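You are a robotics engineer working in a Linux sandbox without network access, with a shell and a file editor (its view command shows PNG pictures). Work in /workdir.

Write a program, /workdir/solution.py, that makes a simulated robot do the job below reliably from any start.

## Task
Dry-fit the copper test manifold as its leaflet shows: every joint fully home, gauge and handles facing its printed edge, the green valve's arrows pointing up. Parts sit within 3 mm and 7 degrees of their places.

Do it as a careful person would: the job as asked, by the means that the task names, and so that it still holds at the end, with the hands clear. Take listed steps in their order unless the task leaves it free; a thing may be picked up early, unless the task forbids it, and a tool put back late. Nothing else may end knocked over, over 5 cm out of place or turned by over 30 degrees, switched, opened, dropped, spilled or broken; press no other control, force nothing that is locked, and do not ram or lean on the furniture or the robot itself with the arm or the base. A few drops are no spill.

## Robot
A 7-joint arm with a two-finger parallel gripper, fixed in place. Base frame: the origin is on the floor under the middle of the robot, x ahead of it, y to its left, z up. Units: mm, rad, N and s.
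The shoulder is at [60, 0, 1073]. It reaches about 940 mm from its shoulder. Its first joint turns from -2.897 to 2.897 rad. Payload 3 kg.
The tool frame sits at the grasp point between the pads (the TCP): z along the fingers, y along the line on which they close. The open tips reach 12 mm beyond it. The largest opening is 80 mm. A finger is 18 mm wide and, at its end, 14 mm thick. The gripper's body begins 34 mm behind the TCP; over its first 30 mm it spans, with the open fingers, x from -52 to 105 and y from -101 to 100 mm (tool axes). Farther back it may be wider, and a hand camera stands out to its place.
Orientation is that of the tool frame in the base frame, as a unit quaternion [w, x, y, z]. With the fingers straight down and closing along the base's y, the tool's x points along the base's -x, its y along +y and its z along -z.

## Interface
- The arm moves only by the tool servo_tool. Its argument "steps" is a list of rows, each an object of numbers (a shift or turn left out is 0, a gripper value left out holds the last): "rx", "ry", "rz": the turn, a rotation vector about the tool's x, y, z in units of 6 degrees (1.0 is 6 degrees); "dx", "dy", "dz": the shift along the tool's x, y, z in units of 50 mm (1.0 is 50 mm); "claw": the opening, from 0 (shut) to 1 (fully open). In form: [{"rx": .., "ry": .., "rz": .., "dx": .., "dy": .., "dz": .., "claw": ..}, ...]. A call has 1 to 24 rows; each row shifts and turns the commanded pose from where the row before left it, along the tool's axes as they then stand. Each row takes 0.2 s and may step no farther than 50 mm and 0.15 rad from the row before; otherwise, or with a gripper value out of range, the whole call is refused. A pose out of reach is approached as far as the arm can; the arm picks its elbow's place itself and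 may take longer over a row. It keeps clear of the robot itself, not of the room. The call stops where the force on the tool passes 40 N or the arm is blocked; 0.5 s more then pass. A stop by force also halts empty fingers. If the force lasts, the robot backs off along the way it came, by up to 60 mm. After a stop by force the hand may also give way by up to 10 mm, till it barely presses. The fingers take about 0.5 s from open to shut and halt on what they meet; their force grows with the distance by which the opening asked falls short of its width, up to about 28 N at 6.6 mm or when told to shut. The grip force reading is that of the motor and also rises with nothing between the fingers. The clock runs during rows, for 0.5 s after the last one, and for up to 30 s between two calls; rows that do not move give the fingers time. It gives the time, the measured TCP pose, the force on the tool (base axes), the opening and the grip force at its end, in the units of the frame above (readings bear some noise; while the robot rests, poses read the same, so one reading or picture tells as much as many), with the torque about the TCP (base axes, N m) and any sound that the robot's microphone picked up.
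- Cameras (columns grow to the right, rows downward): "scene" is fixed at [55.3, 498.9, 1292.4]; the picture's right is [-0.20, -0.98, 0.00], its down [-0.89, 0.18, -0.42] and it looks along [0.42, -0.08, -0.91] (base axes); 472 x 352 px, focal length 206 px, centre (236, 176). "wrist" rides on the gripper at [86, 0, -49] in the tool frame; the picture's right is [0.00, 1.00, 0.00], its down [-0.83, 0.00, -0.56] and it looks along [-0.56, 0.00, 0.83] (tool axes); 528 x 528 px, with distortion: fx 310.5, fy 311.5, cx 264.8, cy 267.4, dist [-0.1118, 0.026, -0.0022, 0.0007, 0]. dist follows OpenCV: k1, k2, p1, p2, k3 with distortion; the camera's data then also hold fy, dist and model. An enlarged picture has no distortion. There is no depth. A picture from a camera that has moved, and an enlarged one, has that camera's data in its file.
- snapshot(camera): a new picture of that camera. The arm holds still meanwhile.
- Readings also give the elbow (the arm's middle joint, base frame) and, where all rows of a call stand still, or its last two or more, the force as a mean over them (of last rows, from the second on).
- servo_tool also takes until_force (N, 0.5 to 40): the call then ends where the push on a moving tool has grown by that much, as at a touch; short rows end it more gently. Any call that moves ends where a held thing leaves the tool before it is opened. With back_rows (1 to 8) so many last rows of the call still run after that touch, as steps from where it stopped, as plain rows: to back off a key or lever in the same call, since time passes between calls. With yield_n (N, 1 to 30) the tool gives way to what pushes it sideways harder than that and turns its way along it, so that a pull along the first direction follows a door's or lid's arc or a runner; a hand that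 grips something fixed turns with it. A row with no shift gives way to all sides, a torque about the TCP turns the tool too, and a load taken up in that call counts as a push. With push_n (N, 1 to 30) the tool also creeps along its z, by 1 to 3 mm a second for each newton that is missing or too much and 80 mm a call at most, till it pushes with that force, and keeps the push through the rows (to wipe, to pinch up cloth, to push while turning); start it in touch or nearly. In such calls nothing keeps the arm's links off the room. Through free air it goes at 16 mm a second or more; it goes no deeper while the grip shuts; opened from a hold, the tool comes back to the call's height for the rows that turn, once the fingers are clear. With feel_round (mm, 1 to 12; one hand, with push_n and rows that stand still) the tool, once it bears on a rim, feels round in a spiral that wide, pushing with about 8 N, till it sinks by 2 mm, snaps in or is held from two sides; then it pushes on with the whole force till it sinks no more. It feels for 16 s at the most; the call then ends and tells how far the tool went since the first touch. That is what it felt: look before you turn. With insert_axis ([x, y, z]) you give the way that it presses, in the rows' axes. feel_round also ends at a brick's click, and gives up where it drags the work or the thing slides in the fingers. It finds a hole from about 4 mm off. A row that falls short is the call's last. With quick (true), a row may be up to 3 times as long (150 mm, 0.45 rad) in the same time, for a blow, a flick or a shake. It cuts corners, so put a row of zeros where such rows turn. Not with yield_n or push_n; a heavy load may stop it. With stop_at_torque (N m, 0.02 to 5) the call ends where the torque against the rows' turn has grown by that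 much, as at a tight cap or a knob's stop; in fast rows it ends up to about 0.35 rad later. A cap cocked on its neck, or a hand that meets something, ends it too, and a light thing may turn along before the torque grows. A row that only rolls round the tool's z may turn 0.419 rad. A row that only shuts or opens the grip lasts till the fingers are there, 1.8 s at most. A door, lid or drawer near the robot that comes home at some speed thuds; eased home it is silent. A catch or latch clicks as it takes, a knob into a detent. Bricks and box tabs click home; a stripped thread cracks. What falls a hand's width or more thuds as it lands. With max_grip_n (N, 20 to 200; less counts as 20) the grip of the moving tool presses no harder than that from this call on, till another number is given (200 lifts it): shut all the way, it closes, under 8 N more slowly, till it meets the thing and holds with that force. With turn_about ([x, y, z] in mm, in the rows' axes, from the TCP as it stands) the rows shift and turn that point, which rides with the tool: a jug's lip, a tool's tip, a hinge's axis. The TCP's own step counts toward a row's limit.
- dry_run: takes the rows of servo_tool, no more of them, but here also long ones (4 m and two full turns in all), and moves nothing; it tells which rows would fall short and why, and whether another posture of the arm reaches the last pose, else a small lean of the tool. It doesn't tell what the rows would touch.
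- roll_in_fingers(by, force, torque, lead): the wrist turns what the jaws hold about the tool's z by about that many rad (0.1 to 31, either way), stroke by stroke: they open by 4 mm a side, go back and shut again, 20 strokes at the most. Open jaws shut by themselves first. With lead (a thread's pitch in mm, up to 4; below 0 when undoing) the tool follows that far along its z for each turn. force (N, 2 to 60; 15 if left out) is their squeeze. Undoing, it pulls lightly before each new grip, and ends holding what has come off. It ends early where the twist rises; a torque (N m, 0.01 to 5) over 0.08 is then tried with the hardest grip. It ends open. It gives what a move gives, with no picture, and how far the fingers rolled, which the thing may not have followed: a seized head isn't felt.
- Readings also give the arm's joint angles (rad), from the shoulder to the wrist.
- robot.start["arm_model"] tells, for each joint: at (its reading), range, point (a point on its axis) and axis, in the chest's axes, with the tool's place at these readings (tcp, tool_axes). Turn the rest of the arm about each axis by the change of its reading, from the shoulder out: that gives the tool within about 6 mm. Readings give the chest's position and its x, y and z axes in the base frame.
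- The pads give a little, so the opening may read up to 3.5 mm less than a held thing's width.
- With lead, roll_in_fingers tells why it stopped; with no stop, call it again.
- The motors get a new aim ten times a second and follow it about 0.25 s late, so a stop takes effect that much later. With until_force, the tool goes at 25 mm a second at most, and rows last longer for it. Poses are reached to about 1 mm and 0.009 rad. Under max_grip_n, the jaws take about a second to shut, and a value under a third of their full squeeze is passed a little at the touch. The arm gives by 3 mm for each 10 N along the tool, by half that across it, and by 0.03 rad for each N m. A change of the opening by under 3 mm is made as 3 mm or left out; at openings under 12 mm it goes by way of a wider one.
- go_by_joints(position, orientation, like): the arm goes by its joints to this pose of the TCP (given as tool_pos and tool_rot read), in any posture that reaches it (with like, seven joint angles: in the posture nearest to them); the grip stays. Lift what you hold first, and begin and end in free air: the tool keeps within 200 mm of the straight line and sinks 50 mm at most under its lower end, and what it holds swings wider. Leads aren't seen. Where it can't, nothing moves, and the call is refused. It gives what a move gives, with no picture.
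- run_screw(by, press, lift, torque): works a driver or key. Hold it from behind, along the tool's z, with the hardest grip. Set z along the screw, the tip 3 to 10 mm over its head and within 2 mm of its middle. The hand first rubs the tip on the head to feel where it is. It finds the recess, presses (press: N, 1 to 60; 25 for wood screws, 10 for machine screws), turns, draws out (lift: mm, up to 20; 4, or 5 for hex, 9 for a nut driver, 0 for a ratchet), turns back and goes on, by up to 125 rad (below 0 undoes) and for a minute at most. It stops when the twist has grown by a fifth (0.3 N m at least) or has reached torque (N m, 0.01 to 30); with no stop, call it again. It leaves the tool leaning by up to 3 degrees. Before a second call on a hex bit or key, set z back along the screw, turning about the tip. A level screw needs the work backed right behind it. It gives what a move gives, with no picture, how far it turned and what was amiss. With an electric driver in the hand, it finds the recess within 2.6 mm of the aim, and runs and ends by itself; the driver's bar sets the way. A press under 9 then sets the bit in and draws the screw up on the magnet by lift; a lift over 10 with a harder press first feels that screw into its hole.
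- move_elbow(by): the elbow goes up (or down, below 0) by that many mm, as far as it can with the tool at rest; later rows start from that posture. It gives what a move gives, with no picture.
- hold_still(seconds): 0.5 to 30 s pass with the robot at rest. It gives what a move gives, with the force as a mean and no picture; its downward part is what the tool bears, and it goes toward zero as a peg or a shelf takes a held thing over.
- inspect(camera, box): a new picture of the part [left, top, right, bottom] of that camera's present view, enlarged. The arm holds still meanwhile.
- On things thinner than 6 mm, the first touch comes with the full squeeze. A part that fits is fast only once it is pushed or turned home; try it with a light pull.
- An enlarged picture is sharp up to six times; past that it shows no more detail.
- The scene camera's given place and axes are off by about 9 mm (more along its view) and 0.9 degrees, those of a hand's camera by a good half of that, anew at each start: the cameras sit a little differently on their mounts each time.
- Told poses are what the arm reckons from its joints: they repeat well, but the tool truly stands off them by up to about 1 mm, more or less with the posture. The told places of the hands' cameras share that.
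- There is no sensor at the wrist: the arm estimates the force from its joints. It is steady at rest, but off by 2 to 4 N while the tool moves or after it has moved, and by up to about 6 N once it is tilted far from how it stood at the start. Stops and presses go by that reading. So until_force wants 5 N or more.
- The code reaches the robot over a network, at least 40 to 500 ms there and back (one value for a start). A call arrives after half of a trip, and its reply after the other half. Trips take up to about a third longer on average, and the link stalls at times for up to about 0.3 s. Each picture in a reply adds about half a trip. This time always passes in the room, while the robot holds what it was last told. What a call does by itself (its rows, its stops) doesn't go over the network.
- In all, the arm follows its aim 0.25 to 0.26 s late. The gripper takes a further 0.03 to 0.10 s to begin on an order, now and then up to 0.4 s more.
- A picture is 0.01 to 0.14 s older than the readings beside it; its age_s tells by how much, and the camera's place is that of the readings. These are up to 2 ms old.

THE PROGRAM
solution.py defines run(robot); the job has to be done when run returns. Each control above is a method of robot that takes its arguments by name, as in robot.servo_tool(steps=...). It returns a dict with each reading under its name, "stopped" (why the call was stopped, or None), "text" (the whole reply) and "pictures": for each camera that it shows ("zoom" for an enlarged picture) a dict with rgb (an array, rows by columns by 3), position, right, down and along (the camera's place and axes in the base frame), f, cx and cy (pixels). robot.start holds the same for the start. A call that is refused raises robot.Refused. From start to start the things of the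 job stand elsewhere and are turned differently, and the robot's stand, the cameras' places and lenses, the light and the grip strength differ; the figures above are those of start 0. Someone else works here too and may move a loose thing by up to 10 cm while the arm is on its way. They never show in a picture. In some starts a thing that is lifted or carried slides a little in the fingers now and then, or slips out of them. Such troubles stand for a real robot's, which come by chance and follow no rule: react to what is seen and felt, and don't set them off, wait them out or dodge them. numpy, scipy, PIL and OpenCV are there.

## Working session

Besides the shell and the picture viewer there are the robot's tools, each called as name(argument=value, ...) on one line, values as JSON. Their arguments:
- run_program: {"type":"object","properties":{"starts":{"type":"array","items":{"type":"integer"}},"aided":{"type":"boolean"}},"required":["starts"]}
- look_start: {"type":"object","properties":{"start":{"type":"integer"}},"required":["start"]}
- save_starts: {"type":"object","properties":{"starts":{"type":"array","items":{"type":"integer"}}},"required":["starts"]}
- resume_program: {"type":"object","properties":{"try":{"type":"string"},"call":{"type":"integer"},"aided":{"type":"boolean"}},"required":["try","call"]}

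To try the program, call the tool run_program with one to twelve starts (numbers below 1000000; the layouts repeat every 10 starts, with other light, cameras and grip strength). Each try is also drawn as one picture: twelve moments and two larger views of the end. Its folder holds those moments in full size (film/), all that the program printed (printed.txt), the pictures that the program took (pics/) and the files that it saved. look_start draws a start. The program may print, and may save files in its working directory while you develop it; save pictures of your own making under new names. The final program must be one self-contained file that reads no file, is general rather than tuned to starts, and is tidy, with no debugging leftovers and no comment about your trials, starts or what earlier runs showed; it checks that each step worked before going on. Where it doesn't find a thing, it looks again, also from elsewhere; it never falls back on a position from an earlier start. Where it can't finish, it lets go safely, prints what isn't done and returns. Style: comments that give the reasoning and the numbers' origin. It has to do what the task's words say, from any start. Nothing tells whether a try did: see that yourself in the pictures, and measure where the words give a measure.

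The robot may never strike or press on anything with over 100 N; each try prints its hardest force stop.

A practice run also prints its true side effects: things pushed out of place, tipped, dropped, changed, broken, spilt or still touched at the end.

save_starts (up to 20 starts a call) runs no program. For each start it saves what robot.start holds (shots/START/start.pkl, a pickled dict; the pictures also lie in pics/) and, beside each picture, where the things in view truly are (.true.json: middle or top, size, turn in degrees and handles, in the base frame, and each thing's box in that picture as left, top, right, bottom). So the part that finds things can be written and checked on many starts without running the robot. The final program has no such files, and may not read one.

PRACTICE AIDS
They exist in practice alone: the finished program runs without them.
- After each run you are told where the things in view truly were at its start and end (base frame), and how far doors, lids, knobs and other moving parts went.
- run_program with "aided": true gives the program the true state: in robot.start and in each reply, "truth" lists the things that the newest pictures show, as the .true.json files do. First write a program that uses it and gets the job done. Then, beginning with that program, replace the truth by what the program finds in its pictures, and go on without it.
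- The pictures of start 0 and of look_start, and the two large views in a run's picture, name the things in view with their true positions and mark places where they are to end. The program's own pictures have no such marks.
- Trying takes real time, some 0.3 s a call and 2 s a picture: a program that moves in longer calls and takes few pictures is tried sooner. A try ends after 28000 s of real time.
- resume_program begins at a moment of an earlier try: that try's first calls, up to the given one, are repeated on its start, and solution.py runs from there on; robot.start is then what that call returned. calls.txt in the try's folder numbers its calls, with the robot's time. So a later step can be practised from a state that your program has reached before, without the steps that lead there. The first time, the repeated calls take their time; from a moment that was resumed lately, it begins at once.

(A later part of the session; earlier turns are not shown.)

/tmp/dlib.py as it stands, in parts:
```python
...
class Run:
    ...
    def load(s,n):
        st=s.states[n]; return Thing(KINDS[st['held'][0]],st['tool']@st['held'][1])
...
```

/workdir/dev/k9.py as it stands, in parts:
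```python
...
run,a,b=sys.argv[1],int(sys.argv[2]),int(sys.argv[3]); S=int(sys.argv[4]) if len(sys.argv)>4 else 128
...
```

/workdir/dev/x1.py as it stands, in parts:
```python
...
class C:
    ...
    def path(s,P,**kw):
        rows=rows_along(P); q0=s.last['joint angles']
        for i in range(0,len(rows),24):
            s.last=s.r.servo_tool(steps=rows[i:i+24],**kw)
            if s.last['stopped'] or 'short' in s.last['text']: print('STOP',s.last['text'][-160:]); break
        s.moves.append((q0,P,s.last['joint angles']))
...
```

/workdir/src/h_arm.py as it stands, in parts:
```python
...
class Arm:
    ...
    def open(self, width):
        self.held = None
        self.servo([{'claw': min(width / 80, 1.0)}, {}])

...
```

run_program(starts=[7344,7345,7346,7347,7349])

```text
start 7344: the program ran to its end; ended at 1097 s after 599 calls; force stops 0; side effects: none; picture: runs/058_start7344/film.png
truly, at the start (base frame, mm): short copper riser middle [302.0, 476.0, 755.0], turned -7.0 degrees; blue ball cock middle [558.0, 29.0, 760.0], turned -57.0 degrees; short copper riser middle [1.0, 724.0, 755.0], turned -132.0 degrees; manifold gauge middle [510.0, 99.0, 788.0], turned 86.0 degrees; medium copper riser middle [244.0, 718.0, 785.0], turned -38.0 degrees; wheel valve middle [670.0, 144.0, 748.0], turned -107.0 degrees; hose tail middle [279.0, 698.0, 755.0], turned 115.0 degrees; medium copper riser middle [201.0, 752.0, 785.0], turned -38.0 degrees; check valve middle [339.0, 335.0, 759.0], turned 99.0 degrees; short copper riser middle [-8.0, 518.0, 755.0], turned -148.0 degrees; return bend middle [194.0, 494.0, 763.0], turned 107.0 degrees; long copper riser middle [157.0, 785.0, 821.0], turned -38.0 degrees; short copper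 riser middle [288.0, 546.0, 774.0], turned 147.0 degrees; blue ball cock middle [391.0, 189.0, 760.0], turned 37.0 degrees; short copper riser middle [-35.0, 595.0, 755.0], turned -100.0 degrees; air silencer middle [583.0, 456.0, 755.0], turned 118.0 degrees
truly, at the end (base frame, mm): short copper riser middle [276.0, 587.0, 797.0], turned 62.0 degrees; blue ball cock middle [481.0, 368.0, 834.0], turned -45.0 degrees; short copper riser middle [275.0, 587.0, 871.0], turned 31.0 degrees; manifold gauge middle [275.0, 586.0, 918.0], turned -46.0 degrees; medium copper riser middle [328.0, 533.0, 810.0], turned -138.0 degrees; wheel valve middle [311.0, 516.0, 856.0], turned -46.0 degrees; hose tail middle [327.0, 532.0, 892.0], turned 122.0 degrees; medium copper riser middle [382.0, 481.0, 809.0], turned -78.0 degrees; check valve middle [382.0, 481.0, 858.0], turned -135.0 degrees; short copper riser middle [487.0, 374.0, 871.0], turned -157.0 degrees; return bend middle [408.0, 454.0, 934.0], turned 135.0 degrees; long copper riser middle [435.0, 428.0, 845.0], turned -53.0 degrees; blue ball cock middle [269.0, 580.0, 834.0], turned -45.0 degrees; short copper riser middle [382.0, 481.0, 894.0], turned -102.0 degrees; air silencer middle [486.0, 374.0, 903.0], turned 145.0 degrees; fittings board middle [568.0, 222.0, 747.0], turned -41.0 degrees
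The manifold is dry-fitted and checked.

start 7345: the program ran to its end; ended at 1362 s after 662 calls; force stops 0; side effects: none; picture: runs/058_start7345/film.png
truly, at the start (base frame, mm): short copper riser middle [114.0, 431.0, 755.0], turned 151.0 degrees; blue ball cock middle [602.0, 275.0, 778.0], turned -134.0 degrees; short copper riser middle [388.0, 598.0, 755.0], turned 110.0 degrees; manifold gauge middle [720.0, 318.0, 770.0], turned 11.0 degrees; medium copper riser middle [274.0, 648.0, 785.0], turned -38.0 degrees; wheel valve middle [395.0, 295.0, 757.0], turned 106.0 degrees; medium copper riser middle [231.0, 682.0, 785.0], turned -38.0 degrees; check valve middle [484.0, 263.0, 759.0], turned 81.0 degrees; short copper riser middle [105.0, 702.0, 738.0], turned -129.0 degrees; return bend middle [355.0, 472.0, 782.0], turned -55.0 degrees; long copper riser middle [187.0, 716.0, 821.0], turned -38.0 degrees; short copper riser middle [257.0, 335.0, 755.0], turned 136.0 degrees; blue ball cock middle [296.0, 261.0, 760.0], turned 27.0 degrees; short copper riser middle [298.0, 394.0, 755.0], turned -158.0 degrees; air silencer middle [550.0, 314.0, 774.0], turned -137.0 degrees; fittings board middle [605.0, 165.0, 747.0], turned -39.0 degrees
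truly, at the end (base frame, mm): short copper riser middle [522.0, 339.0, 871.0], turned 118.0 degrees; blue ball cock middle [304.0, 545.0, 834.0], turned -46.0 degrees; short copper riser middle [311.0, 552.0, 797.0], turned 60.0 degrees; manifold gauge middle [310.0, 551.0, 918.0], turned -46.0 degrees; medium copper riser middle [364.0, 498.0, 810.0], turned -48.0 degrees; wheel valve middle [346.0, 481.0, 856.0], turned -45.0 degrees; hose tail middle [362.0, 496.0, 892.0], turned 168.0 degrees; medium copper riser middle [417.0, 446.0, 809.0], turned -78.0 degrees; check valve middle [417.0, 446.0, 858.0], turned 55.0 degrees; short copper riser middle [417.0, 446.0, 894.0], turned -98.0 degrees; return bend middle [444.0, 419.0, 934.0], turned -45.0 degrees; long copper riser middle [470.0, 393.0, 845.0], turned 5.0 degrees; short copper riser middle [310.0, 551.0, 871.0], turned 91.0 degrees; blue ball cock middle [516.0, 333.0, 834.0], turned -45.0 degrees; short copper riser middle [523.0, 340.0, 797.0], turned -172.0 degrees; air silencer middle [521.0, 339.0, 903.0], turned 20.0 degrees
The manifold is dry-fitted and checked.

start 7346: the program ran to its end; ended at 1220 s after 476 calls; force stops 0; side effects: mf check on the floor; mf ball1 is still touched; picture: runs/058_start7346/film.png
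truly, at the start (base frame, mm): short copper riser middle [45.0, 468.0, 755.0], turned -4.0 degrees; blue ball cock middle [199.0, 365.0, 760.0], turned -72.0 degrees; short copper riser middle [93.0, 511.0, 755.0], turned -60.0 degrees; manifold gauge middle [604.0, 222.0, 788.0], turned 69.0 degrees; medium copper riser middle [231.0, 749.0, 785.0], turned -51.0 degrees; wheel valve middle [538.0, 59.0, 757.0], turned -14.0 degrees; medium copper riser middle [196.0, 792.0, 785.0], turned -51.0 degrees; check valve middle [269.0, 273.0, 759.0], turned -120.0 degrees; short copper riser middle [280.0, 383.0, 755.0], turned 26.0 degrees; return bend middle [45.0, 568.0, 763.0], turned -163.0 degrees; long copper riser middle [162.0, 835.0, 821.0], turned -51.0 degrees; short copper riser middle [93.0, 665.0, 773.0], turned -176.0 degrees; blue ball cock middle [408.0, 284.0, 760.0], turned -23.0 degrees; short copper riser middle [114.0, 829.0, 773.0], turned 0.0 degrees; air silencer middle [320.0, 345.0, 755.0], turned -72.0 degrees
truly, at the end (base frame, mm): blue ball cock middle [234.0, 615.0, 834.0], turned -45.0 degrees; manifold gauge middle [604.0, 222.0, 788.0], turned 69.0 degrees; medium copper riser middle [293.0, 569.0, 809.0], turned -171.0 degrees; wheel valve middle [538.0, 59.0, 757.0], turned -14.0 degrees; medium copper riser middle [347.0, 516.0, 809.0], turned 11.0 degrees; return bend middle [45.0, 568.0, 763.0], turned -163.0 degrees; long copper riser middle [400.0, 463.0, 845.0], turned -31.0 degrees; short copper riser middle [453.0, 410.0, 797.0], turned -99.0 degrees; blue ball cock middle [68.0, 151.0, 68.0], turned -94.0 degrees; air silencer middle [271.0, 297.0, 741.0], turned 70.0 degrees; spring clamp middle [791.0, 155.0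, 742.0], turned 25.0 degrees; fittings board middle [530.0, 247.0, 747.0], turned -45.0 degrees
Set back: the ball cock slipped out of the fingers.
Stopped, since no ball cock can be found.
Not done: the ball cock over socket 5, the wheel valve over socket 2, the check valve over socket 3, the short riser over socket 1, the short riser over socket 5, the hose tail over socket 2, the short riser over socket 3, the silencer over socket 5, the gauge over socket 1, the return bend over socket 3 and 4.

start 7347: the program ran to its end; ended at 1147 s after 601 calls; force stops 0; side effects: none; picture: runs/058_start7347/film.png
truly, at the start (base frame, mm): short copper riser middle [536.0, 628.0, 755.0], turned -76.0 degrees; blue ball cock middle [567.0, 28.0, 760.0], turned 8.0 degrees; short copper riser middle [435.0, 545.0, 755.0], turned 12.0 degrees; manifold gauge middle [506.0, -66.0, 788.0], turned 91.0 degrees; medium copper riser middle [695.0, 480.0, 785.0], turned -90.0 degrees; wheel valve middle [745.0, 55.0, 757.0], turned 13.0 degrees; hose tail middle [545.0, 426.0, 755.0], turned 143.0 degrees; medium copper riser middle [695.0, 535.0, 785.0], turned -90.0 degrees; check valve middle [721.0, 154.0, 759.0], turned -31.0 degrees; short copper riser middle [676.0, 324.0, 774.0], turned 37.0 degrees; return bend middle [447.0, 308.0, 763.0], turned 167.0 degrees; long copper riser middle [695.0, 590.0, 821.0], turned -90.0 degrees; short copper riser middle [628.0, 314.0, 774.0], turned 178.0 degrees; blue ball cock middle [428.0, 144.0, 760.0], turned 72.0 degrees; short copper riser middle [749.0, 547.0, 755.0], turned 165.0 degrees; air silencer middle [513.0, -152.0, 773.0], turned 112.0 degrees
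truly, at the end (base frame, mm): short copper riser middle [660.0, 220.0, 894.0], turned -137.0 degrees; blue ball cock middle [651.0, 370.0, 834.0], turned -90.0 degrees; short copper riser middle [659.0, 70.0, 871.0], turned 151.0 degrees; manifold gauge middle [659.0, 370.0, 918.0], turned -90.0 degrees; medium copper riser middle [660.0, 295.0, 810.0], turned -12.0 degrees; wheel valve middle [635.0, 294.0, 856.0], turned -88.0 degrees; hose tail middle [657.0, 295.0, 892.0], turned -87.0 degrees; medium copper riser middle [660.0, 220.0, 809.0], turned -28.0 degrees; check valve middle [660.0, 220.0, 858.0], turned 64.0 degrees; short copper riser middle [660.0, 70.0, 797.0], turned -63.0 degrees; return bend middle [660.0, 182.0, 934.0], turned -90.0 degrees; long copper riser middle [660.0, 145.0, 845.0], turned -86.0 degrees; short copper riser middle [660.0, 370.0, 797.0], turned -77.0 degrees; blue ball cock middle [651.0, 70.0, 834.0], turned -91.0 degrees; short copper riser middle [660.0, 370.0, 871.0], turned 51.0 degrees; air silencer middle [659.0, 70.0, 903.0], turned -4.0 degrees
Set back: the medium riser seems to have been moved.
The manifold is dry-fitted and checked.

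start 7349: the program ran to its end; ended at 1170 s after 617 calls; force stops 0; side effects: none; picture: runs/058_start7349/film.png
truly, at the start (base frame, mm): short copper riser middle [534.0, 316.0, 774.0], turned 162.0 degrees; blue ball cock middle [390.0, 45.0, 760.0], turned -158.0 degrees; short copper riser middle [403.0, 177.0, 755.0], turned -33.0 degrees; manifold gauge middle [602.0, -24.0, 789.0], turned 124.0 degrees; medium copper riser middle [577.0, 360.0, 785.0], turned -82.0 degrees; wheel valve middle [319.0, -121.0, 757.0], turned 157.0 degrees; hose tail middle [341.0, 358.0, 755.0], turned 13.0 degrees; medium copper riser middle [569.0, 414.0, 785.0], turned -82.0 degrees; check valve middle [469.0, -26.0, 759.0], turned -2.0 degrees; short copper riser middle [313.0, 401.0, 755.0], turned -2.0 degrees; return bend middle [471.0, 587.0, 763.0], turned 149.0 degrees; long copper riser middle [561.0, 469.0, 821.0], turned -82.0 degrees; short copper riser middle [527.0, 32.0, 774.0], turned 89.0 degrees; blue ball cock middle [478.0, -330.0, 760.0], turned 95.0 degrees; short copper riser middle [591.0, 551.0, 755.0], turned -118.0 degrees; air silencer middle [685.0, 73.0, 755.0], turned -89.0 degrees
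truly, at the end (base frame, mm): short copper riser middle [560.0, 270.0, 797.0], turned -122.0 degrees; blue ball cock middle [551.0, 270.0, 834.0], turned -90.0 degrees; short copper riser middle [559.0, 270.0, 871.0], turned -29.0 degrees; manifold gauge middle [559.0, 270.0, 918.0], turned -90.0 degrees; medium copper riser middle [559.0, 195.0, 810.0], turned 96.0 degrees; wheel valve middle [535.0, 196.0, 856.0], turned -92.0 degrees; hose tail middle [557.0, 195.0, 892.0], turned 85.0 degrees; medium copper riser middle [560.0, 120.0, 809.0], turned -131.0 degrees; check valve middle [560.0, 120.0, 858.0], turned -98.0 degrees; short copper riser middle [559.0, -30.0, 871.0], turned 176.0 degrees; return bend middle [560.0, 83.0, 934.0], turned -90.0 degrees; long copper riser middle [560.0, 45.0, 845.0], turned -160.0 degrees; short copper riser middle [560.0, -30.0, 797.0], turned -174.0 degrees; blue ball cock middle [551.0, -30.0, 834.0], turned -89.0 degrees; short copper riser middle [560.0, 120.0, 894.0], turned 107.0 degrees; air silencer middle [558.0, -30.0, 903.0], turned -126.0 degrees
The manifold is dry-fitted and checked.
```

```bash
cd /workdir && cat runs/058_start7346/printed.txt | head -40 && tail -120 runs/058_start7346/calls.txt | cut -c1-200 && ls runs/058_start7346/pics | tail -5
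```

```text
Set back: the ball cock slipped out of the fingers.
Stopped, since no ball cock can be found.
Not done: the ball cock over socket 5, the wheel valve over socket 2, the check valve over socket 3, the short riser over socket 1, the short riser over socket 5, the hose tail over socket 2, the short riser over socket 3, the silencer over socket 5, the gauge over socket 1, the return bend over socket 3 and 4.
357 870.8 s servo_tool
358 871.7 s servo_tool
359 873.0 s servo_tool
360 874.9 s servo_tool
361 876.1 s servo_tool
362 878.0 s servo_tool
363 878.2 s inspect
364 882.0 s servo_tool
365 882.2 s inspect
366 886.4 s servo_tool
367 886.6 s inspect
368 890.4 s servo_tool
369 890.6 s inspect
370 893.4 s servo_tool
371 893.5 s snapshot
372 898.4 s servo_tool
373 898.5 s snapshot
374 901.6 s servo_tool
375 901.8 s snapshot
376 908.2 s servo_tool
377 911.3 s servo_tool
378 911.4 s snapshot
379 918.0 s servo_tool
380 918.2 s snapshot
381 920.2 s servo_tool
382 922.9 s go_by_joints
383 924.8 s servo_tool
384 924.9 s snapshot
385 930.6 s servo_tool
386 930.7 s snapshot
387 934.0 s servo_tool
388 934.1 s snapshot
389 942.2 s servo_tool
390 942.4 s snapshot
391 947.5 s servo_tool
392 947.7 s snapshot
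393 951.8 s servo_tool
394 952.0 s snapshot
395 957.6 s servo_tool
396 959.3 s servo_tool
397 959.5 s snapshot
398 968.3 s servo_tool
399 968.5 s snapshot
400 973.1 s servo_tool
401 973.3 s snapshot
402 978.3 s servo_tool
403 978.4 s snapshot
404 984.1 s servo_tool
405 986.2 s servo_tool
406 986.3 s snapshot
407 995.9 s servo_tool
408 998.0 s servo_tool
409 998.2 s snapshot
410 1002.2 s servo_tool
411 1002.4 s snapshot
412 1005.6 s servo_tool
413 1005.7 s snapshot
414 1011.4 s servo_tool
415 1014.3 s servo_tool
416 1014.5 s snapshot
417 1025.1 s servo_tool
418 1030.6 s servo_tool
419 1033.6 s servo_tool
420 1035.1 s servo_tool
421 1035.2 s snapshot
422 1041.0 s servo_tool
423 1042.1 s servo_tool
424 1042.3 s snapshot
425 1047.3 s servo_tool
426 1047.5 s snapshot
427 1051.1 s servo_tool
428 1051.2 s snapshot
429 1063.6 s servo_tool
430 1063.8 s snapshot
431 1067.6 s servo_tool
432 1067.8 s snapshot
433 1071.9 s servo_tool
434 1072.1 s snapshot
435 1077.7 s servo_tool
436 1081.6 s servo_tool
437 1081.8 s snapshot
438 1090.4 s servo_tool
439 1090.6 s snapshot
440 1096.2 s servo_tool
441 1097.6 s servo_tool
442 1097.7 s snapshot
443 1100.8 s servo_tool
444 1100.9 s snapshot
445 1106.6 s servo_tool
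446 1108.7 s servo_tool
447 1108.8 s snapshot
448 1116.6 s servo_tool
449 1116.8 s snapshot
450 1122.5 s servo_tool
451 1125.5 s servo_tool
452 1125.7 s snapshot
453 1128.9 s servo_tool
454 1129.0 s snapshot
455 1134.3 s servo_tool
456 1134.4 s snapshot
457 1146.5 s servo_tool
458 1146.7 s snapshot
459 1152.4 s servo_tool
460 1153.7 s servo_tool
461 1153.8 s snapshot
462 1156.8 s servo_tool
463 1157.0 s snapshot
464 1162.7 s servo_tool
465 1165.8 s servo_tool
466 1165.9 s snapshot
467 1181.4 s servo_tool
468 1181.6 s snapshot
469 1186.0 s servo_tool
470 1186.1 s snapshot
471 1189.8 s servo_tool
472 1189.9 s snapshot
473 1195.6 s servo_tool
474 1197.1 s servo_tool
475 1197.2 s snapshot
476 1220.1 s servo_tool
524_wrist.png
526_wrist.json
526_wrist.png
529_wrist.json
529_wrist.png
```

View /workdir/runs/058_start7346/film.png

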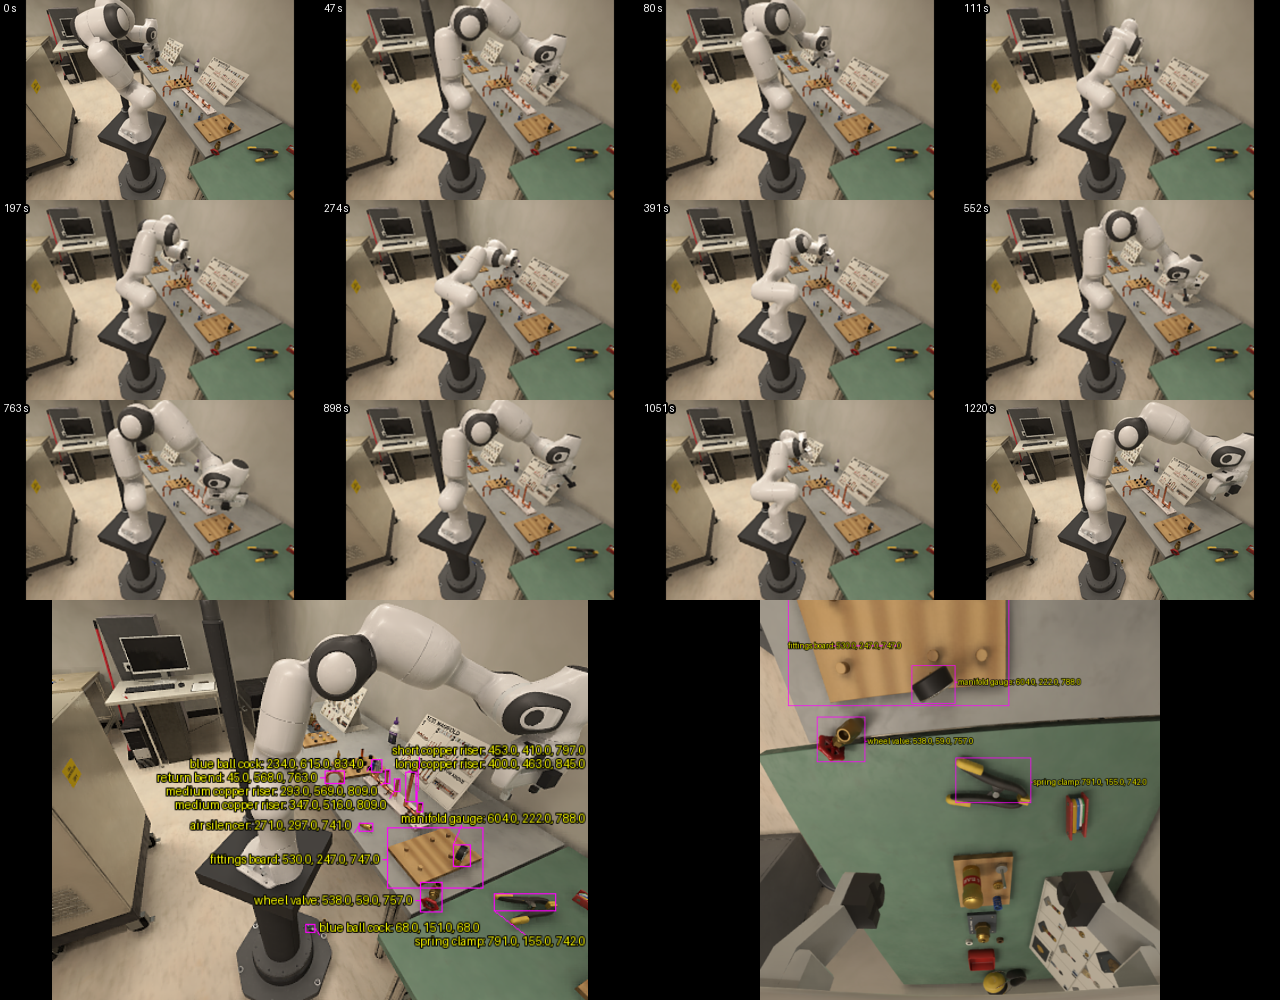

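```bash
cd /workdir && cat dev/k9.py && awk '$2>380 && $2<640' runs/058_start7346/calls.txt | cut -c1-100 | paste - - - | column -t | head -70; ls runs/058_start7346/ runs/058_start7346/film
```

```text
import glob,sys,numpy as np,cv2
run,a,b=sys.argv[1],int(sys.argv[2]),int(sys.argv[3]); S=int(sys.argv[4]) if len(sys.argv)>4 else 128
fs=sorted(glob.glob(f'/workdir/runs/{run}/pics/*.png'),key=lambda s:int(s.split('/')[-1].split('_')[0]))
ims=[]
for f in fs:
    n=int(f.split('/')[-1].split('_')[0])
    if a<=n<=b:
        im=cv2.resize(cv2.imread(f),(S,S),interpolation=cv2.INTER_AREA); cv2.putText(im,str(n),(2,12),0,0.42,(0,255,255),1); ims.append(im)
W=1280//S
while len(ims)%W: ims.append(np.zeros((S,S,3),np.uint8))
cv2.imwrite('/workdir/view/a.png',np.vstack([np.hstack(ims[i:i+W]) for i in range(0,len(ims),W)])); print(len(ims))
runs/058_start7346/:
calls.txt
film
film.png
pics
printed.txt
solution.py

runs/058_start7346/film:
00_0s.png
01_47s.png
02_80s.png
03_111s.png
04_197s.png
05_274s.png
06_391s.png
07_552s.png
08_763s.png
09_898s.png
10_1051s.png
11_1220s.pngbash: column: command not found
```

```bash
cd /workdir && python - <<'E'
import json,glob,os
for f in sorted(glob.glob('runs/058_start7346/pics/*.json')):
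    d=json.load(open(f))
    print(os.path.basename(f), [round(x) for x in d.get('position',[0,0,0])], [round(x,2) for x in d.get('along',[0,0,0])], d.get('t'), end=' | ')
    print()
E
```

```text
000_scene.json [396, -491, 1456] [-0.29, 0.73, -0.62] None | 
000_wrist.json [-109, 403, 1126] [0.56, -0.0, -0.83] None | 
003_zoom.json [-109, 403, 1128] [0.56, -0.0, -0.83] None | 
005_zoom.json [-109, 403, 1128] [0.56, -0.0, -0.83] None | 
008_wrist.json [237, 305, 1143] [0.21, 0.38, -0.9] None | 
010_wrist.json [385, 131, 1144] [0.4, 0.16, -0.9] None | 
013_wrist.json [400, -97, 1143] [0.41, -0.12, -0.9] None | 
015_wrist.json [263, -289, 1144] [0.25, -0.35, -0.9] None | 
018_wrist.json [411, 18, 1142] [0.43, 0.02, -0.9] None | 
021_wrist.json [327, 232, 1145] [0.32, 0.28, -0.9] None | 
023_wrist.json [-1, 346, 1143] [-0.07, 0.43, -0.9] None | 
027_wrist.json [574, 173, 1150] [0.08, 0.11, -0.99] None | 
030_wrist.json [429, 358, 1084] [0.44, -0.36, -0.82] None | 
034_wrist.json [787, 70, 1082] [-0.45, 0.36, -0.82] None | 
037_wrist.json [602, 317, 1126] [-0.35, 0.11, -0.93] None | 
040_wrist.json [233, 313, 1083] [0.56, 0.12, -0.82] None | 
044_wrist.json [628, 517, 1082] [-0.43, -0.39, -0.81] None | 
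047_wrist.json [425, 602, 1127] [-0.31, -0.21, -0.93] None | 
051_wrist.json [114, 384, 1084] [0.47, 0.33, -0.82] None | 
054_wrist.json [510, 420, 1084] [-0.52, 0.24, -0.82] None | 
056_wrist.json [380, 633, 1084] [-0.57, 0.08, -0.82] None | 
060_wrist.json [-61, 577, 1085] [0.53, 0.22, -0.82] None | 
062_wrist.json [120, 436, 1083] [0.08, 0.57, -0.82] None | 
065_wrist.json [-92, 599, 1084] [0.25, 0.51, -0.82] None | 
067_wrist.json [216, 701, 1083] [-0.52, 0.26, -0.82] None | 
070_wrist.json [8, 861, 1153] [0.02, -0.13, -0.99] None | 
073_zoom.json [352, 510, 943] [-0.31, -0.54, -0.78] None | 
075_zoom.json [444, 288, 902] [-0.68, 0.4, -0.61] None | 
078_zoom.json [320, 459, 891] [-0.26, -0.5, -0.82] None | 
086_zoom.json [314, 580, 910] [-0.48, 0.28, -0.83] None | 
088_zoom.json [315, 579, 895] [-0.48, 0.28, -0.83] None | 
097_zoom.json [363, 494, 944] [-0.53, 0.56, -0.64] None | 
100_zoom.json [90, 478, 894] [0.65, 0.63, -0.42] None | 
102_zoom.json [-39, 598, 962] [0.55, 0.28, -0.79] None | 
104_zoom.json [218, 585, 962] [-0.52, 0.33, -0.79] None | 
107_zoom.json [31, 606, 910] [0.4, 0.39, -0.83] None | 
119_zoom.json [495, 335, 910] [-0.29, 0.49, -0.82] None | 
121_zoom.json [496, 335, 895] [-0.28, 0.48, -0.83] None | 
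133_zoom.json [656, 360, 894] [-0.88, 0.22, -0.42] None | 
136_zoom.json [411, 238, 943] [0.18, 0.75, -0.64] None | 
138_zoom.json [190, 565, 931] [0.18, 0.76, -0.62] None | 
140_zoom.json [85, 781, 974] [0.6, -0.14, -0.79] None | 
145_zoom.json [293, 687, 936] [-0.4, 0.4, -0.83] None | 
156_zoom.json [210, 546, 935] [0.55, 0.15, -0.82] None | 
158_zoom.json [211, 547, 921] [0.54, 0.14, -0.83] None | 
168_zoom.json [154, 462, 957] [0.61, 0.47, -0.64] None | 
170_zoom.json [422, 404, 906] [-0.56, 0.71, -0.42] None | 
173_zoom.json [165, 605, 934] [0.14, 0.78, -0.62] None | 
175_zoom.json [19, 727, 933] [0.74, 0.27, -0.62] None | 
181_zoom.json [201, 853, 946] [-0.03, -0.39, -0.92] None | 
192_zoom.json [282, 554, 948] [0.33, -0.19, -0.93] None | 
194_zoom.json [281, 554, 932] [0.34, -0.19, -0.92] None | 
203_zoom.json [196, 425, 956] [0.65, 0.4, -0.64] None | 
205_zoom.json [453, 335, 907] [-0.46, 0.78, -0.42] None | 
209_zoom.json [145, 688, 1010] [0.07, 0.61, -0.79] None | 
211_zoom.json [-13, 760, 968] [0.73, 0.31, -0.61] None | 
214_zoom.json [120, 718, 966] [0.29, 0.78, -0.55] None | 
223_zoom.json [399, 366, 972] [-0.0, 0.83, -0.55] None | 
225_zoom.json [400, 363, 956] [-0.0, 0.84, -0.55] None | 
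234_zoom.json [568, 340, 941] [-0.73, 0.54, -0.42] None | 
236_zoom.json [296, 319, 992] [0.45, 0.62, -0.64] None | 
238_zoom.json [344, 232, 986] [0.26, 0.22, -0.94] None | 
240_zoom.json [586, 218, 907] [-0.74, 0.27, -0.61] None | 
243_zoom.json [443, 214, 903] [-0.21, 0.52, -0.83] None | 
253_wrist.json [347, 188, 1087] [0.08, 0.57, -0.82] None | 
255_wrist.json [517, 598, 1087] [-0.35, -0.46, -0.82] None | 
259_wrist.json [149, 446, 1086] [0.57, -0.08, -0.82] None | 
262_wrist.json [561, 278, 1085] [-0.47, 0.35, -0.81] None | 
264_zoom.json [358, 490, 980] [-0.53, 0.55, -0.64] None | 
269_zoom.json [107, 493, 981] [0.55, 0.53, -0.64] None | 
271_wrist.json [180, 602, 1156] [0.13, 0.04, -0.99] None | 
274_wrist.json [456, 672, 1088] [-0.56, -0.14, -0.82] None | 
276_wrist.json [170, 395, 1087] [0.16, 0.55, -0.82] None | 
278_wrist.json [13, 678, 1089] [0.54, -0.15, -0.82] None | 
281_wrist.json [171, 646, 1037] [0.4, -0.15, -0.91] None | 
283_wrist.json [424, 436, 978] [-0.44, 0.55, -0.71] None | 
285_wrist.json [125, 467, 977] [0.55, 0.44, -0.71] None | 
288_wrist.json [347, 750, 1110] [-0.15, -0.39, -0.91] None | 
290_wrist.json [470, 458, 1064] [-0.06, -0.06, -1.0] None | 
293_wrist.json [519, 236, 978] [-0.22, 0.67, -0.71] None | 
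295_wrist.json [243, 481, 976] [0.7, -0.14, -0.7] None | 
297_wrist.json [311, 280, 977] [0.47, 0.53, -0.71] None | 
299_wrist.json [117, 638, 1035] [0.04, 0.42, -0.91] None | 
301_wrist.json [-86, 782, 977] [0.7, -0.06, -0.71] None | 
305_wrist.json [200, 868, 1036] [-0.25, -0.34, -0.91] None | 
307_wrist.json [217, 570, 977] [-0.3, 0.64, -0.7] None | 
310_wrist.json [495, 106, 978] [0.38, 0.6, -0.71] None | 
312_wrist.json [786, 168, 976] [-0.6, 0.38, -0.7] None | 
315_wrist.json [431, 400, 975] [0.59, -0.39, -0.7] None | 
320_wrist.json [723, 462, 977] [-0.38, -0.6, -0.71] None | 
325_wrist.json [3, 693, 977] [-0.06, 0.7, -0.71] None | 
329_wrist.json [-17, 931, 1063] [0.01, -0.09, -1.0] None | 
331_wrist.json [105, 729, 977] [-0.4, 0.58, -0.71] None | 
333_wrist.json [-105, 713, 977] [0.3, 0.64, -0.71] None | 
335_wrist.json [-111, 574, 1037] [0.13, 0.4, -0.91] None | 
338_wrist.json [138, 733, 977] [-0.69, -0.13, -0.71] None | 
340_wrist.json [-94, 818, 1036] [0.08, -0.41, -0.91] None | 
343_wrist.json [-33, 484, 978] [-0.13, 0.69, -0.71] None | 
345_wrist.json [122, 469, 1063] [0.02, 0.09, -1.0] None | 
348_wrist.json [156, 706, 975] [-0.1, -0.71, -0.7] None | 
350_wrist.json [337, 466, 977] [-0.7, 0.1, -0.71] None | 
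354_wrist.json [-69, 413, 975] [0.65, 0.27, -0.71] None | 
356_wrist.json [304, 314, 1065] [0.07, -0.06, -1.0] None | 
359_wrist.json [483, 155, 977] [-0.53, 0.47, -0.71] None | 
361_wrist.json [467, 455, 977] [-0.47, -0.53, -0.71] None | 
364_wrist.json [117, 342, 977] [0.69, -0.14, -0.71] None | 
367_wrist.json [479, 236, 1036] [0.1, -0.41, -0.91] None | 
369_wrist.json [451, -92, 977] [0.19, 0.68, -0.7] None | 
371_wrist.json [713, 54, 976] [-0.68, 0.19, -0.71] None | 
374_wrist.json [363, 268, 978] [0.49, -0.51, -0.71] None | 
376_wrist.json [737, 145, 1062] [0.01, -0.09, -1.0] None | 
378_wrist.json [669, -79, 977] [0.24, 0.66, -0.71] None | 
380_wrist.json [607, 282, 978] [0.45, -0.54, -0.71] None | 
384_wrist.json [867, 143, 1036] [-0.42, -0.08, -0.9] None | 
388_zoom.json [253, 503, 948] [-0.23, -0.58, -0.78] None | 
390_zoom.json [377, 296, 907] [-0.73, 0.28, -0.62] None | 
393_zoom.json [162, 328, 900] [0.3, 0.26, -0.92] None | 
400_zoom.json [210, 552, 950] [0.15, 0.37, -0.92] None | 
402_zoom.json [212, 552, 933] [0.16, 0.38, -0.91] None | 
411_zoom.json [187, 445, 981] [0.2, 0.74, -0.64] None | 
413_zoom.json [471, 548, 1039] [-0.74, 0.21, -0.64] None | 
415_zoom.json [495, 235, 981] [-0.22, 0.74, -0.64] None | 
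417_zoom.json [277, 354, 980] [0.74, 0.22, -0.64] None | 
419_wrist.json [393, 389, 1156] [0.13, 0.04, -0.99] None | 
422_wrist.json [612, 245, 1088] [-0.42, 0.39, -0.82] None | 
424_wrist.json [607, 570, 1086] [-0.4, -0.42, -0.82] None | 
427_wrist.json [224, 459, 1086] [0.56, -0.13, -0.82] None | 
429_wrist.json [244, 481, 1036] [0.15, 0.4, -0.91] None | 
433_wrist.json [91, 678, 976] [0.66, -0.25, -0.71] None | 
435_wrist.json [424, 435, 976] [-0.45, 0.55, -0.7] None | 
437_wrist.json [415, 703, 1108] [-0.33, -0.27, -0.9] None | 
439_wrist.json [477, 447, 1062] [-0.09, -0.03, -1.0] None | 
442_wrist.json [311, 281, 977] [0.47, 0.53, -0.71] None | 
444_wrist.json [610, 296, 976] [-0.53, 0.47, -0.71] None | 
447_wrist.json [295, 581, 977] [0.52, -0.47, -0.71] None | 
449_wrist.json [-1, 773, 1037] [0.42, -0.03, -0.91] None | 
451_wrist.json [218, 571, 977] [-0.3, 0.64, -0.71] None | 
453_wrist.json [202, 868, 1038] [-0.25, -0.35, -0.91] None | 
456_wrist.json [-65, 672, 975] [0.64, 0.3, -0.71] None | 
460_wrist.json [397, 294, 975] [0.71, -0.03, -0.71] None | 
462_wrist.json [597, 70, 977] [0.03, 0.7, -0.71] None | 
464_wrist.json [820, 271, 976] [-0.71, 0.03, -0.71] None | 
467_wrist.json [550, 395, 1037] [0.19, -0.37, -0.91] None | 
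472_wrist.json [3, 694, 977] [-0.06, 0.71, -0.71] None | 
475_wrist.json [-16, 931, 1064] [0.01, -0.09, -1.0] None | 
477_wrist.json [106, 730, 977] [-0.4, 0.58, -0.71] None | 
480_wrist.json [-104, 713, 976] [0.3, 0.64, -0.71] None | 
482_wrist.json [-142, 492, 975] [0.23, 0.67, -0.7] None | 
484_wrist.json [130, 623, 977] [-0.67, 0.24, -0.71] None | 
486_wrist.json [-94, 818, 1035] [0.08, -0.42, -0.9] None | 
489_wrist.json [-280, 655, 977] [0.7, 0.13, -0.71] None | 
491_wrist.json [102, 500, 1063] [0.08, -0.01, -1.0] None | 
494_wrist.json [338, 467, 977] [-0.7, 0.09, -0.71] None | 
496_wrist.json [155, 705, 976] [-0.09, -0.7, -0.71] None | 
500_wrist.json [-5, 327, 977] [0.43, 0.56, -0.71] None | 
502_wrist.json [305, 314, 1063] [0.06, -0.06, -1.0] None | 
505_wrist.json [527, 364, 976] [-0.67, -0.22, -0.71] None | 
507_wrist.json [392, 95, 976] [-0.22, 0.67, -0.7] None | 
509_wrist.json [118, 341, 976] [0.69, -0.15, -0.71] None | 
511_wrist.json [504, 140, 1063] [0.02, -0.08, -1.0] None | 
514_wrist.json [558, -93, 976] [-0.17, 0.69, -0.71] None | 
516_wrist.json [716, 165, 976] [-0.69, -0.18, -0.7] None | 
520_wrist.json [361, 268, 976] [0.49, -0.51, -0.71] None | 
522_wrist.json [738, 146, 1063] [0.01, -0.09, -1.0] None | 
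524_wrist.json [579, -17, 976] [0.54, 0.45, -0.71] None | 
526_wrist.json [878, -44, 976] [-0.45, 0.55, -0.7] None | 
529_wrist.json [607, 283, 975] [0.46, -0.55, -0.7] None | 
```

```bash
cd /workdir && python dev/k9.py 058_start7346 236 262 320; sed -n 205,240p runs/058_start7346/calls.txt | paste - - - ; python - <<'E'
import cv2,numpy as np
a=cv2.imread('/workdir/runs/058_start7346/film/06_391s.png');b=cv2.imread('/workdir/runs/058_start7346/film/07_552s.png')
print(a.shape)
cv2.imwrite('/workdir/view/b.png',np.hstack([a,b]))
E
```

```text
8
205 436.4 s inspect	206 440.5 s servo_tool	207 440.7 s inspect
208 442.5 s servo_tool	209 444.0 s servo_tool	210 446.1 s servo_tool
211 447.8 s servo_tool	212 449.8 s servo_tool	213 451.8 s servo_tool
214 453.8 s servo_tool	215 455.3 s servo_tool	216 457.4 s servo_tool
217 457.6 s snapshot	218 462.4 s servo_tool	219 462.6 s snapshot
220 468.3 s servo_tool	221 471.4 s servo_tool	222 471.5 s snapshot
223 477.3 s servo_tool	224 478.5 s servo_tool	225 478.7 s snapshot
226 487.5 s servo_tool	227 487.9 s inspect	228 488.9 s servo_tool
229 492.6 s servo_tool	230 493.6 s servo_tool	231 493.8 s inspect
232 496.5 s servo_tool	233 496.7 s snapshot	234 502.4 s servo_tool
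235 503.6 s servo_tool	236 503.8 s snapshot	237 508.4 s servo_tool
238 508.6 s snapshot	239 512.4 s servo_tool	240 512.6 s snapshot
(400, 640, 3)
```

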